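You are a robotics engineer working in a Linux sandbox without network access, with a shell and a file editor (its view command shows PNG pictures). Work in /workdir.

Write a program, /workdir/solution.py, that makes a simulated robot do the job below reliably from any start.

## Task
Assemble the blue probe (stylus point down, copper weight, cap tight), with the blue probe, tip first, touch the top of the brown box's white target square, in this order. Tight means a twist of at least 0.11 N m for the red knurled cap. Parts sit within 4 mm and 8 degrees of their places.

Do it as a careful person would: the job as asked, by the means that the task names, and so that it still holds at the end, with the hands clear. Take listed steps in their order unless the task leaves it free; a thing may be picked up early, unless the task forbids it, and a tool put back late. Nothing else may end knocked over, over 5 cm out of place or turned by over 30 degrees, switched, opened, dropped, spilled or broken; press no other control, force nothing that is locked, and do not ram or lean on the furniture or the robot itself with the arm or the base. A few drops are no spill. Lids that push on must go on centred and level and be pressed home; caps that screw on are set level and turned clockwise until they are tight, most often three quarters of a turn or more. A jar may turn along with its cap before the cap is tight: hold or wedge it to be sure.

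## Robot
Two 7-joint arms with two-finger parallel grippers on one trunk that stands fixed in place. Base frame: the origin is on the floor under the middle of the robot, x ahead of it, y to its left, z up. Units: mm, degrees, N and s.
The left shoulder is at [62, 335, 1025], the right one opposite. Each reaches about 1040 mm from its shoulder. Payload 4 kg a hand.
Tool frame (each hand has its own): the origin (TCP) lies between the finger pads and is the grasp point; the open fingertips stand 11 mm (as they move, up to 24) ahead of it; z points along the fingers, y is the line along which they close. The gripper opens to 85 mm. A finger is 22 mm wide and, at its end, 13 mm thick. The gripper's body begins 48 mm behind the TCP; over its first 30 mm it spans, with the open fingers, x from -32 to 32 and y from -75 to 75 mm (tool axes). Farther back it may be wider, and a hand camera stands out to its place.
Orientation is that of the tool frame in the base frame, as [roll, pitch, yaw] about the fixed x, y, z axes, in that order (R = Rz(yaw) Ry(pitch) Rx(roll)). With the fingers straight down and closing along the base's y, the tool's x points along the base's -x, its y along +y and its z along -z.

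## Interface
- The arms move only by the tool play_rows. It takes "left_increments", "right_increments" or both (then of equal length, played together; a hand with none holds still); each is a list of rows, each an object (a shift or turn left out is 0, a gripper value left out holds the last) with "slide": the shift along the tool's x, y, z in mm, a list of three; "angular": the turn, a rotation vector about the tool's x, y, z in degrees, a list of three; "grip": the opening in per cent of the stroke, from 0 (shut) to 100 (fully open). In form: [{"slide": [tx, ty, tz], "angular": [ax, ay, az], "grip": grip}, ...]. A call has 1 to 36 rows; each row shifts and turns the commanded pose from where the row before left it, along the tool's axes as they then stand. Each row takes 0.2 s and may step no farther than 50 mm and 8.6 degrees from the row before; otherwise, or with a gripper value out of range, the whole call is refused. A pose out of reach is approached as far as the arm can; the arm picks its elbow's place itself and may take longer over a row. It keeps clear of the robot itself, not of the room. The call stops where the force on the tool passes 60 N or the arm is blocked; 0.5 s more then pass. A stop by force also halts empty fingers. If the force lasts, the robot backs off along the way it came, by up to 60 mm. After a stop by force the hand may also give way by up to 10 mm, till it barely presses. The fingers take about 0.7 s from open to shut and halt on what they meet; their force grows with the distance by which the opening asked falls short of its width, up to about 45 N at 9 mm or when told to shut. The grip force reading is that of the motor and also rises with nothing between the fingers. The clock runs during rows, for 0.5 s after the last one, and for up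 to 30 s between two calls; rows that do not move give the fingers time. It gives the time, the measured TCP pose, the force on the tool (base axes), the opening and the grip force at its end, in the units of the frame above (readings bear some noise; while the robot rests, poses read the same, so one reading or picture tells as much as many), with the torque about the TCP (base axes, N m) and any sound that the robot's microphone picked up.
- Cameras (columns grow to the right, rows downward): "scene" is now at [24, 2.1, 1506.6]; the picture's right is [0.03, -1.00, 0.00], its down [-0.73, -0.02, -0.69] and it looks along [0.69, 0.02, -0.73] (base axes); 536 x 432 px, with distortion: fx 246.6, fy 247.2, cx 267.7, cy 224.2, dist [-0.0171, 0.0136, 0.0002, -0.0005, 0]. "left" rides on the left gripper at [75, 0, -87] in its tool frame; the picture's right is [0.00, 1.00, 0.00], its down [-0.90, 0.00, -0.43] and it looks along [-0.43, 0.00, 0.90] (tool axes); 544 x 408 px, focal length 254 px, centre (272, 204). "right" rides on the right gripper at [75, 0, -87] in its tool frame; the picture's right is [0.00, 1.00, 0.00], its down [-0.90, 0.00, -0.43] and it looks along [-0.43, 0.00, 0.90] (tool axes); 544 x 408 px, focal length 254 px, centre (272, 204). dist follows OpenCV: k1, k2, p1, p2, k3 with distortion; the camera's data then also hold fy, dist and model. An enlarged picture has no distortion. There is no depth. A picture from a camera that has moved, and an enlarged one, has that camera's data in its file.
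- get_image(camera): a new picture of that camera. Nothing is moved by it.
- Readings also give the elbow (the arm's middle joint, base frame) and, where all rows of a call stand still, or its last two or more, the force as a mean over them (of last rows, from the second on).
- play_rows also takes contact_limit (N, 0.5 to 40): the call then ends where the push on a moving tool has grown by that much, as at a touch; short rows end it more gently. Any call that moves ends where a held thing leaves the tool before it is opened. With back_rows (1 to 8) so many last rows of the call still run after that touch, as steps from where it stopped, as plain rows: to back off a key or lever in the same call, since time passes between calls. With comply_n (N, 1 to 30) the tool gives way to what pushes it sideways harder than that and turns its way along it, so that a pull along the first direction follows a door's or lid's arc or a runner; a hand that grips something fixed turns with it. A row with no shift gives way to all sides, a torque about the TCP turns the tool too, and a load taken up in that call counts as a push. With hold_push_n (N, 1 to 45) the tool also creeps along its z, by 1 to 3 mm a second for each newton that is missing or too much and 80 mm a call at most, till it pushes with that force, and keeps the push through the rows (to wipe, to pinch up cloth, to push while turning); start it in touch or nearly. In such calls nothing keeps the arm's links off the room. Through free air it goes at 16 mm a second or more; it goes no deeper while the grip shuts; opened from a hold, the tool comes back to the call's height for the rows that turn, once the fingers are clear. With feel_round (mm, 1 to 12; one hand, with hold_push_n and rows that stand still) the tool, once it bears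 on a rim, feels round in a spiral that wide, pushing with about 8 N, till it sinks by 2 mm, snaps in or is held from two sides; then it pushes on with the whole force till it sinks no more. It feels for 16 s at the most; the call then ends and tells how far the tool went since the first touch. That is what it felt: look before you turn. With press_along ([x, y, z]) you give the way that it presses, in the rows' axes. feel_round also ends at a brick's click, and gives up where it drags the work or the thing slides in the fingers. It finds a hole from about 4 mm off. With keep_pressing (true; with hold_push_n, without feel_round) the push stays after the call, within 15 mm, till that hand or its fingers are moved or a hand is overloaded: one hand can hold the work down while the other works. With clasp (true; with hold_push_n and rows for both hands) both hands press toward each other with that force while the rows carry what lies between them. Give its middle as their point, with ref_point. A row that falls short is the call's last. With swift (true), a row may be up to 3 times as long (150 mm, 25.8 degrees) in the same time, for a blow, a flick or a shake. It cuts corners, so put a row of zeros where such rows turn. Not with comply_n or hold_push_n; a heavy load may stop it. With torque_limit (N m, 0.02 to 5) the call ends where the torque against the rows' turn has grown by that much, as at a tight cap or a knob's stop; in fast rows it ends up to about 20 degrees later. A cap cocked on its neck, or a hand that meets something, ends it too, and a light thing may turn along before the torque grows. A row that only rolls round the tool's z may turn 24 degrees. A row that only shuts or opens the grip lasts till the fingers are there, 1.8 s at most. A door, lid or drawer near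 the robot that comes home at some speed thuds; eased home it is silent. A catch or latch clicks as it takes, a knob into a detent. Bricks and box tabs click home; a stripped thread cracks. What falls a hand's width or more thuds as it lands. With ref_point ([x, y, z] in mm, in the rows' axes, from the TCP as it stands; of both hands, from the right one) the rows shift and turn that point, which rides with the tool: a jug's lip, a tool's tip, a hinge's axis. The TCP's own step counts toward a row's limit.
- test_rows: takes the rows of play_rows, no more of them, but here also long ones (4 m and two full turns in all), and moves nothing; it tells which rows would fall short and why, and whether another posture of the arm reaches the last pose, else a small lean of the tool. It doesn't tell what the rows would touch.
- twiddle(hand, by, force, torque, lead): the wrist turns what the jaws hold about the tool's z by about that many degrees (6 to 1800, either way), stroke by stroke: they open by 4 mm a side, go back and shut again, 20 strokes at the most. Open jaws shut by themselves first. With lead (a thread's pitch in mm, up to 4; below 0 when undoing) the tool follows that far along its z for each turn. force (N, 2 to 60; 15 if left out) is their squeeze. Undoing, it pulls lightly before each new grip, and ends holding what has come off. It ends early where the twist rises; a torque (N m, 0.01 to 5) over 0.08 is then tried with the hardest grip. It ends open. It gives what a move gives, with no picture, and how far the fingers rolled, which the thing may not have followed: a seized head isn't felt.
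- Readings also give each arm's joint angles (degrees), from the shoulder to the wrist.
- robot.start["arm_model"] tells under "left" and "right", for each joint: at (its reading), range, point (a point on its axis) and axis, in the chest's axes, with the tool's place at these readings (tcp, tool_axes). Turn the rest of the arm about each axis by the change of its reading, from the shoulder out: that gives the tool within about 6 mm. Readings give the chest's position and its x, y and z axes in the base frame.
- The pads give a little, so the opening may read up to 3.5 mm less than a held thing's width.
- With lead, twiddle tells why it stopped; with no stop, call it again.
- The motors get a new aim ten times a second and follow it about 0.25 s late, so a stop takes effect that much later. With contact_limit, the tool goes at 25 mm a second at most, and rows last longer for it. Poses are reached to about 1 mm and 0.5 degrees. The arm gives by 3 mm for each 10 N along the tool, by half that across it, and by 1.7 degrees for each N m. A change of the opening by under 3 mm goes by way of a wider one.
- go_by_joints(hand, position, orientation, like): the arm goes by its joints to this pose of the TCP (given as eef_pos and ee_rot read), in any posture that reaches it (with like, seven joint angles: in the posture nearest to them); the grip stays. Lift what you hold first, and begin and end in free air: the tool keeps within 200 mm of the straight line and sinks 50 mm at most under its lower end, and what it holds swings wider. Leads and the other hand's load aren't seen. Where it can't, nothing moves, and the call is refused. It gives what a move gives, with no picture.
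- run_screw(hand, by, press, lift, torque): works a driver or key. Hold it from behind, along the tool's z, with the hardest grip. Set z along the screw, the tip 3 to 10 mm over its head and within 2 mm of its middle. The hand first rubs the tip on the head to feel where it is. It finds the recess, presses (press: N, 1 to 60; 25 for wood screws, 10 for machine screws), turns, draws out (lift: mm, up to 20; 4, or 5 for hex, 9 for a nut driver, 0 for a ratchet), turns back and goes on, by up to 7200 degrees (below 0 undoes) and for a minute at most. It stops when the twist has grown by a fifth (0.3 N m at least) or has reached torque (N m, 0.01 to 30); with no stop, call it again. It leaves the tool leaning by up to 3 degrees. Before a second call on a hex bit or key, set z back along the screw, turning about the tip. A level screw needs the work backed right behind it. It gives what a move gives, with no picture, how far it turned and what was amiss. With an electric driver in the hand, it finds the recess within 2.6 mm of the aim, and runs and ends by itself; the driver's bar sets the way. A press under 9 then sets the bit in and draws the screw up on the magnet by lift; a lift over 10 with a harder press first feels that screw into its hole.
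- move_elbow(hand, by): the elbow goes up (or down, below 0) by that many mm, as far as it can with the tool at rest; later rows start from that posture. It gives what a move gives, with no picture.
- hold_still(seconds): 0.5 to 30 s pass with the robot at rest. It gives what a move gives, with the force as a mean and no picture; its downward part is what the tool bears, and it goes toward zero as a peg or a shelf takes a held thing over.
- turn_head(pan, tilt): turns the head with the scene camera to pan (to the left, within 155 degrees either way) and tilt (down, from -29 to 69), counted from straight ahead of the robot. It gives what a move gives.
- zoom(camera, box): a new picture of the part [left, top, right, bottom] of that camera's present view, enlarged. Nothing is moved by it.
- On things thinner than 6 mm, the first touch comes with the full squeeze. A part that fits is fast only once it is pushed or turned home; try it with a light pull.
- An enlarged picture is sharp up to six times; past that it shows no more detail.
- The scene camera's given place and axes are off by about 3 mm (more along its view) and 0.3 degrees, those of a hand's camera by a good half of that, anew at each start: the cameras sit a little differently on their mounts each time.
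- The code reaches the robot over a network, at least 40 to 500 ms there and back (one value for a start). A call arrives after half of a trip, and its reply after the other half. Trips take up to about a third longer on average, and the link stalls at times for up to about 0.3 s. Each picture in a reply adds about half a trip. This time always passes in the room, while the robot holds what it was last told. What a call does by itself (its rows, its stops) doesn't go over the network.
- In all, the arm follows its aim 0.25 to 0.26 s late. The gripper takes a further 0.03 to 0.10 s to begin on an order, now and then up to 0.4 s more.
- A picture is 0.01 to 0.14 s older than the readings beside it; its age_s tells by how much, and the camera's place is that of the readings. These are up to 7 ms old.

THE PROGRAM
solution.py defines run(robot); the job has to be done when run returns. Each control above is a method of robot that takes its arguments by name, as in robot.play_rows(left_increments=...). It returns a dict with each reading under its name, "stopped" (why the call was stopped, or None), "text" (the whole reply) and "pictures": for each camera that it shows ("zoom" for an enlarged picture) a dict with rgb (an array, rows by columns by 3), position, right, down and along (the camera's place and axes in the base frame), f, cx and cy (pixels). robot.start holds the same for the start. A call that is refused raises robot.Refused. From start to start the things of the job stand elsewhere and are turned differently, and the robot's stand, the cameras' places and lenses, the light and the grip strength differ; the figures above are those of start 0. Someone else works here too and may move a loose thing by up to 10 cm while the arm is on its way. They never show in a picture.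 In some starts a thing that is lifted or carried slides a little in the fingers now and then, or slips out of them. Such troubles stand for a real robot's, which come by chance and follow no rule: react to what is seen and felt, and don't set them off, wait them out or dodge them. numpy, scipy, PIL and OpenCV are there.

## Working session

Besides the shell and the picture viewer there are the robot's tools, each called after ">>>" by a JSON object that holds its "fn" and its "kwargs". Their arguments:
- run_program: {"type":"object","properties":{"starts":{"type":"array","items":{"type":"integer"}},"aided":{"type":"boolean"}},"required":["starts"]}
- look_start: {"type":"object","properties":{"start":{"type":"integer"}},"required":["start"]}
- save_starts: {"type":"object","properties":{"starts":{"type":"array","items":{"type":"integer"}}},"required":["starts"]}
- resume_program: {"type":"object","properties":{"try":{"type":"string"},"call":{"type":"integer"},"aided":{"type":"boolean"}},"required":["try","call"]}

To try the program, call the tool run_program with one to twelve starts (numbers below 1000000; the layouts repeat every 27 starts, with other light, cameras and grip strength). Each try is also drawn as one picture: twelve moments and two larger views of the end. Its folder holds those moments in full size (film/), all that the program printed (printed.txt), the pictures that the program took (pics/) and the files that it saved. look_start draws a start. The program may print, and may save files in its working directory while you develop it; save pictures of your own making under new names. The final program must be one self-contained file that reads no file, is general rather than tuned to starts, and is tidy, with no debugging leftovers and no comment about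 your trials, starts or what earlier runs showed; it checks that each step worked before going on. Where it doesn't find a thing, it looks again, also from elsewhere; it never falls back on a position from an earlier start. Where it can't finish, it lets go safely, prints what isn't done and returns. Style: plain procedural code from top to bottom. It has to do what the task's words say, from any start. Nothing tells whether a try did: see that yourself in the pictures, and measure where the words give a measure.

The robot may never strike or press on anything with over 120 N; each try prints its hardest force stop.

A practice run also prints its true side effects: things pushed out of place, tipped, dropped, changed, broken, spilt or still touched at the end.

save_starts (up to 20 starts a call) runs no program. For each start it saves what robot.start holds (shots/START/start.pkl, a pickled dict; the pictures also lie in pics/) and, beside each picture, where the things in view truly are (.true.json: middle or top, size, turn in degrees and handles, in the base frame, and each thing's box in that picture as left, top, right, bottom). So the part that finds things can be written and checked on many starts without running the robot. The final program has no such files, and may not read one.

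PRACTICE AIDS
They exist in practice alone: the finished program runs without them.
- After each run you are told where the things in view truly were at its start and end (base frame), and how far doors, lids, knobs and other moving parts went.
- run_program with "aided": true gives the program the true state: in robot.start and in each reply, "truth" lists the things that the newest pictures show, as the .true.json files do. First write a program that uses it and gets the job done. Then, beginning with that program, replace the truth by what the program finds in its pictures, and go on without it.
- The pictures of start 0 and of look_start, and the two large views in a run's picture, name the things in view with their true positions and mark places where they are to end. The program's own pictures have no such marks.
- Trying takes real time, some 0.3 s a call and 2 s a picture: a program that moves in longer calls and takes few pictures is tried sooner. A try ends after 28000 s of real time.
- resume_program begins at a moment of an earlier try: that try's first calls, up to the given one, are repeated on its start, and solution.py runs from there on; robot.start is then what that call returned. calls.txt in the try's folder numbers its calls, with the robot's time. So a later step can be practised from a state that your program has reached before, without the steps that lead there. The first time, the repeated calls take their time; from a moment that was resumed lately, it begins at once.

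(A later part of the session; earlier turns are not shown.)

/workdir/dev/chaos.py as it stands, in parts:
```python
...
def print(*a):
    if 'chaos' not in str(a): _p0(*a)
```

View /workdir/pics/a.png

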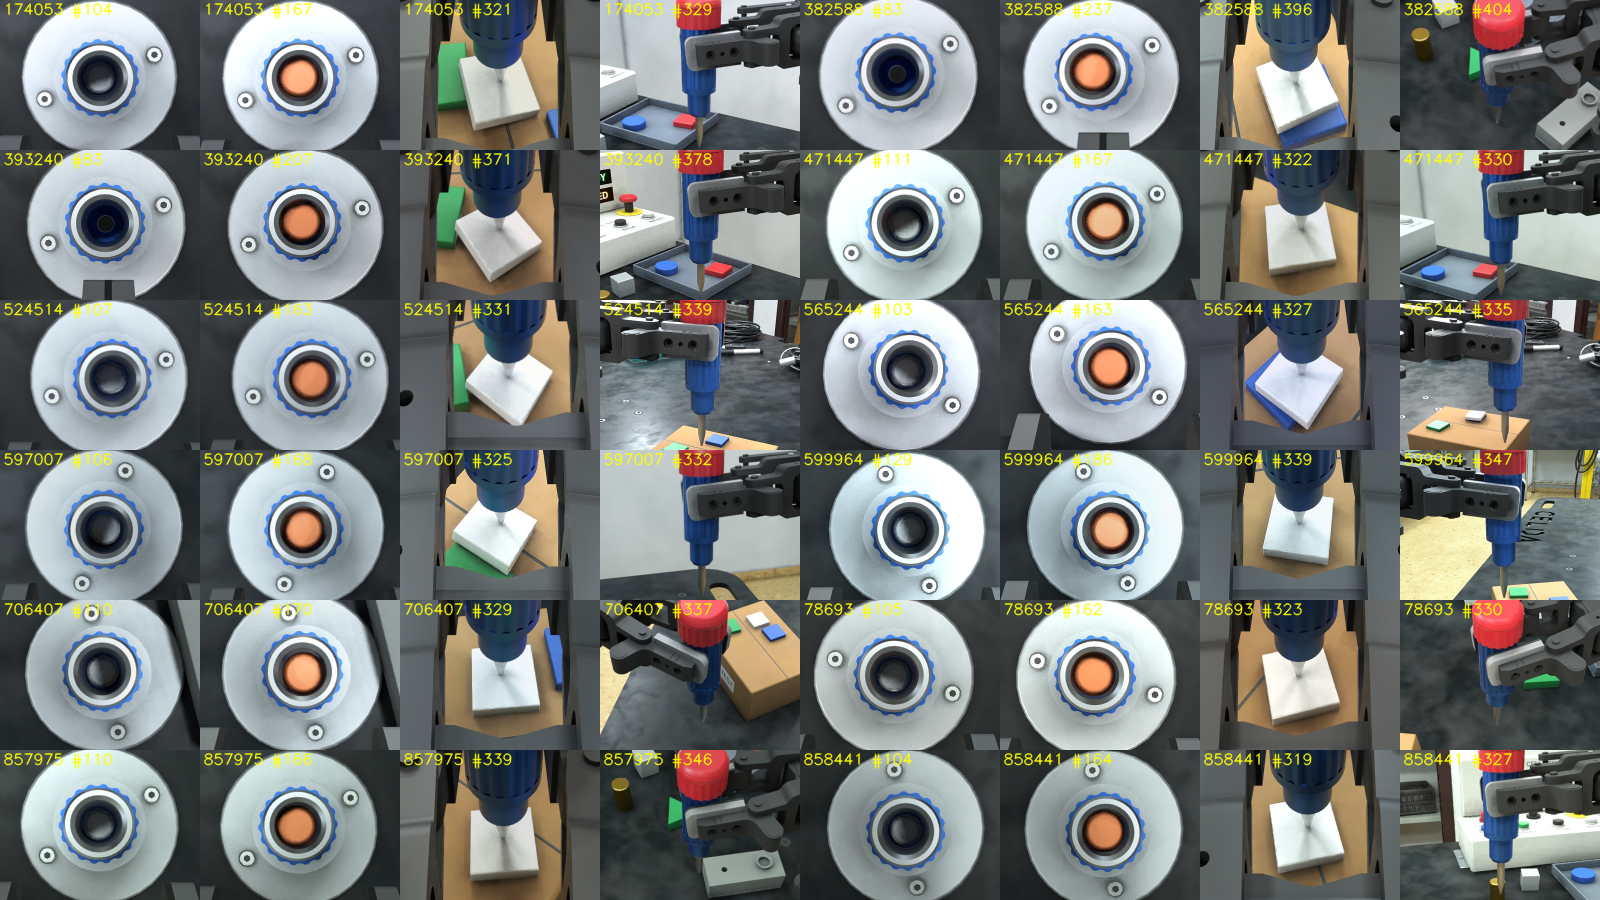

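View /workdir/pics/b.png

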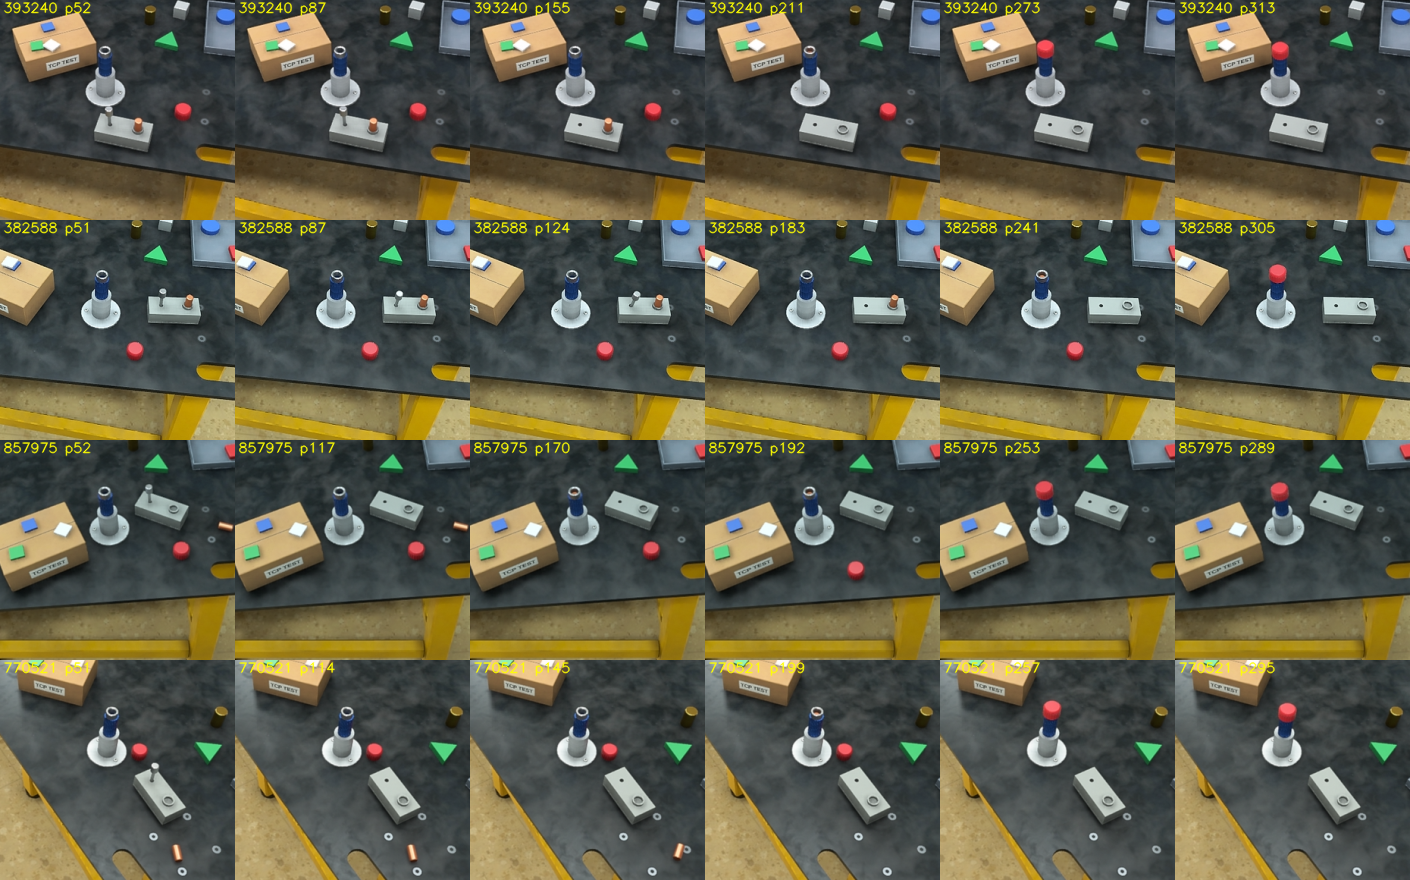

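```bash
cd /workdir && cmp solution.py /tmp/solution_035.py && echo identical; wc -l solution.py; python -c "import ast,sys; ast.parse(open('solution.py').read()); print('parses')"; grep -nE "open\(|pickle|truth|imwrite|\.save\(|np\.load|os\.|sys\." solution.py; grep -nE "^import|^from" solution.py; ls
```

```text
identical
1577 solution.py
parses
6:from itertools import product
8:import cv2
9:import numpy as np
10:from scipy.spatial.transform import Rotation
build.sh
dev
pics
runs
shots
solution.py
src
start0
survey.py
```

```bash
cd /workdir && grep -nE "#|\"\"\"" solution.py | cut -c1-170 | head -230
```

```text
1:"""Assemble the blue probe and touch the white target square with its tip.
5:"""
14:# Shapes are made of round sections (z0, z1, r0, r1, colour), blocks (low corner, high
15:# corner, colour) and further visible rings (z, r). "grain" is their finest detail.
36:# Heights over the probe's origin: its mouth, and the cap's middle when set on and when tight.
40:# ---------------------------------------------------------------- geometry
55:    """Axes whose z leans from straight up toward the heading."""
65:    """Where the rays through these pixels meet a level plane."""
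82:    """Points on the edges that show from the eye, their directions, and coloured spots."""
134:# ---------------------------------------------------------------- reading pictures
146:    # Overexposed, brown turns pale yellow, and other colours pale as well: white has to be very pure.
154:    """Gains that make the darkest quarter of a picture, the black table and the shadows, grey."""
161:    """Per pixel: the squared contrast, and its direction as a doubled angle."""
172:    """The picture at about this scale, with its edge and colour maps."""
184:    """A thing's edge points (in its own axes), their pixels and normals, and its coloured spots."""
197:    """How well edges and colours agree (0 to 1) with the thing put at each of these places."""
222:    """For a thing's edge points: the edge in the picture that lies within this many mm."""
241:    """By how many mm a thing's edge points miss the edges that were found for them."""
248:    """Fit the values x so that the things in arrange(x), a list of (picture, thing), meet
249:    the pictures' edges. The spread tells how far each value may be from zero."""
269:    """The thing fitted to the pictures. The spread bounds its shifts and turns along the axes."""
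279:    """The best matches in a picture for a thing that rests in one of the given ways."""
303:    """Pixels at which it is worth trying the shape: on or amid its colour, with edges near by."""
313:    """The ways in which a thing may stand or lie, in groups, the likeliest group first."""
319:        """On the table, the rack or the box."""
346:# ---------------------------------------------------------------- moving the arms
350:READINGS = {}           # the newest readings
351:AIM = {}                # per hand: the commanded pose, from which rows count
352:HELD = {}               # per hand: the thing in its fingers, in tool axes
353:WORLD = {}              # the things as last seen, and the table's height
357:    """A step did not work out."""
370:    """Tool axes: the camera toward the heading, the fingers raised toward it from straight down."""
392:    """The hand as blocks in tool axes: both fingers with their links, then the body."""
402:    """The way from the shoulder to the wrist."""
407:    """How strained the arm is at a pose, and its joint angles there with the elbow up."""
428:    """The pose, leant about the pivot just as far as it takes to be well within reach."""
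453:    """A straight move. Returns True if the tool got there, False if it was stopped."""
481:    """Bear straight down with this force for a second."""
488:    """The tool's height from which on the hand and its load pass over everything."""
514:    """Tool axes with the camera on the side away from the shoulder."""
520:    """Go by the joints. Returns False if the arm finds no way."""
536:    """Go to a far pose; if there is no direct way, with the fingers straight down in between."""
545:    """Whether the arm gets to a pose in a straight line, with no joint having to flip or unwind."""
555:    """Up, across, and down to the clear height above a pose."""
565:    """High up at the side, out of the head camera's way."""
573:    """Trim the tool's place till it stands over p."""
581:# ---------------------------------------------------------------- looking
583:CAMERAS = {}            # per camera: its wide view (for a hand: in tool axes), mounting error and gains
584:SURE = 0.45             # the likeness from which on a thing counts as seen
585:CELL, FIELD = 2.0, 500  # the mesh of maps of the table, and how far they reach round the stand
617:    """Mark as hidden what lies behind those parts of a hand that are nearer than this."""
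626:    """A hand camera's wide view with the tool at this pose."""
632:    """How far toward the border points lie in a picture: 0 in its middle, 1 at its edge."""
637:    """An enlarged picture that spans this many mm round a point."""
663:    """A pose from which the hand's camera sees the point; spins give views from different sides."""
693:    """Pictures to search in: first of the point itself, then from elsewhere and further out."""
706:    """What looks like the named thing in a picture, the best first."""
714:    """Round and straight edges abound, so a loose stylus has to show both head and shaft, and to end there.
716:    The floor is as brown as the box, so the box has to stand out from what is round it."""
730:    """Whether a thing can be where it seems to be: the square on the box, a stuck part at the barrel's
731:    mouth, the rest on the table near by. Something red that is high up elsewhere is a knob, not the cap."""
748:    """Where a thing was last seen; failing that, what it belongs to, or the middle of the head camera's view."""
756:    """Find a large thing with the head camera."""
765:    """Find the box anew, and take in the whole table round the stand."""
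772:    """The points of a map of the table round the stand, at this height above it."""
779:    """The places at which the table looks different from how it looked at first."""
790:    """Of the poses that look like the guess in the first picture, the one that suits the second best."""
803:    """A thing found in the first picture, fitted to both; the first alone leaves its height open.
804:    Heights at which it would rest on the table, the rack or the box are favoured."""
823:    """The exact pose of a thing near this point, seen from two sides, or None if it isn't there."""
840:    """For a thing that was seen before: its last place and those that have changed. Then whatever looks like it."""
851:    """Search for a small thing and measure where it is."""
864:    """Measure the probe in its stand with both hands, and with that how the cameras sit."""
888:# ---------------------------------------------------------------- choosing poses
890:# Per part: its width, how far down its axis the pads reach, how far ahead of the TCP its axis passes,
891:# the angles between fingers and axis at which it can be fitted, and the length and force of its fit.
906:    """The pixels that show the dark table, or the brown floor and box."""
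912:    """Height maps of what the hands must miss, each with a price for every point that dips in."""
918:    if target and target['shape'] is STYLUS:                # it may lie beside the standing weight
923:    # Whatever else stands out from the table is taken to be as tall as the pictures allow.
940:        if target and 34 < target['p'][2] - table < 80:     # what it rests on is not in the way
973:    """How awkward a pose is for the arm, how crowded it is there, and whether it or this hand has just failed."""
983:    """The easiest pose that holds a part upright at the goal: (effort, p, R)."""
989:    """Where a part's origin lies in tool axes when it is gripped at this angle."""
996:    """The usual and a narrow opening for a part, with the hand's points and a price for each."""
1001:    """How far the fingertips may pass a lying part's axis and stay above what it rests on."""
1007:    """The poses that grip a part at this angle, and how far the fingertips pass its axis in each."""
1019:    """The easiest way to take a part such that it can go upright to the goal, if there is one:
1020:    (the effort of the taking alone, hand, p, R, opening)."""
1033:    """The easiest way to take a lying part at all, across it anywhere or by its ends; as plan_grasp."""
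1051:    """The easiest way to push a lying part into the open with shut fingers: (effort, hand, p, R, way)."""
1070:# ---------------------------------------------------------------- taking and placing
1097:    """Go over a pose to work at, and note it, so that it can be shunned if the work fails."""
1103:    """Go down to a pose, giving up at a touch on the way."""
1117:    """Grip a part at the planned pose, after a last look at it, and lift it."""
1132:    # The closing fingers centre the part and square it to their pads.
1142:    """Lay the held part on its side where the table has room, with the tool turned to R."""
1169:    """Take a part that has been located and is to go to the goal. Returns the hand that holds it.
1170:    If it rests so that it can't be taken for that, it is only pushed or laid down better for the next try."""
1192:    """The best pose from which the free hand can see the part in this one: (effort, p, R).
1193:    A slide or swing between the pads shows best along the line on which they close."""
1213:    """The three likeliest poses of a held part that has slid and swung in the pads' plane."""
1227:    """How much better the pictures must fit before such a change of grip is believed."""
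1232:    """A held part fitted to the picture of its own hand and to those from the side, which may be a little off."""
1252:    """Make sure that the part is still in the fingers, and measure with both cameras how it sits."""
1269:    """The tool's pose that brings the held part to this place, with these axes."""
1275:    """The tool's pose that holds the part upright at the goal, from the side that suits the arm best."""
1281:    """Carry the held part till it hangs clear above a pose."""
1288:    """Carry the held part upright over the goal. Returns the tool's place for the goal."""
1297:    """Lower the held part once, down to the tool's place or till it bears on a rim."""
1300:    if name in ('stylus', 'weight'):        # however deep these sit in the fingers, the fingertips end on the mouth
1314:    """Bring the held part to the goal; where it bears on a rim, measure anew and try round about.
1315:    Returns False, with the part on the rim above the goal, if it goes in nowhere."""
1331:    """Return the held part to where it was taken."""
1341:    """Empty the hand without dropping anything, and park it."""
1352:# ---------------------------------------------------------------- the job
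1354:TIGHT, PITCH = 0.2, 1.5         # the cap's torque in N m, well over the 0.11 asked for, and its thread's pitch
1355:TRIES, PATIENCE = 20, 6000      # the tries at a step, and the time in s after which none is repeated
1359:    """What shows in the barrel from straight above: 'nothing', the 'stylus', the 'weight', or a 'stuck' part."""
1372:    # A dark gap runs all round a part that has sunk in; one that is stuck in the mouth covers it.
1377:    # Deep down shows the blue wall, the copper weight or the grey stylus.
1384:    """Drop the stylus or the weight into the barrel."""
1409:    """How high the cap sits over the origin of the probe's stand, if it is level and on its axis."""
1431:    """Which hand turns the cap, its pose above it, and the other hand's pose beside the barrel."""
1449:    """Turn the cap. Returns True once it has taken the tightening torque."""
1457:    """One hand holds the barrel while the other screws the cap down."""
1486:    """The assembled probe: in its stand, or else wherever it lies."""
1495:    """Make sure, looking between the fingers, that the square lies under the probe's tip."""
1515:    # The stylus slides some mm into the barrel before it bears on the weight and the cap.
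1550:    """Set down what is still held, and get both hands clear, the upper one first."""
1558:    """Try a step till it works, or till tries or time have run out."""
```

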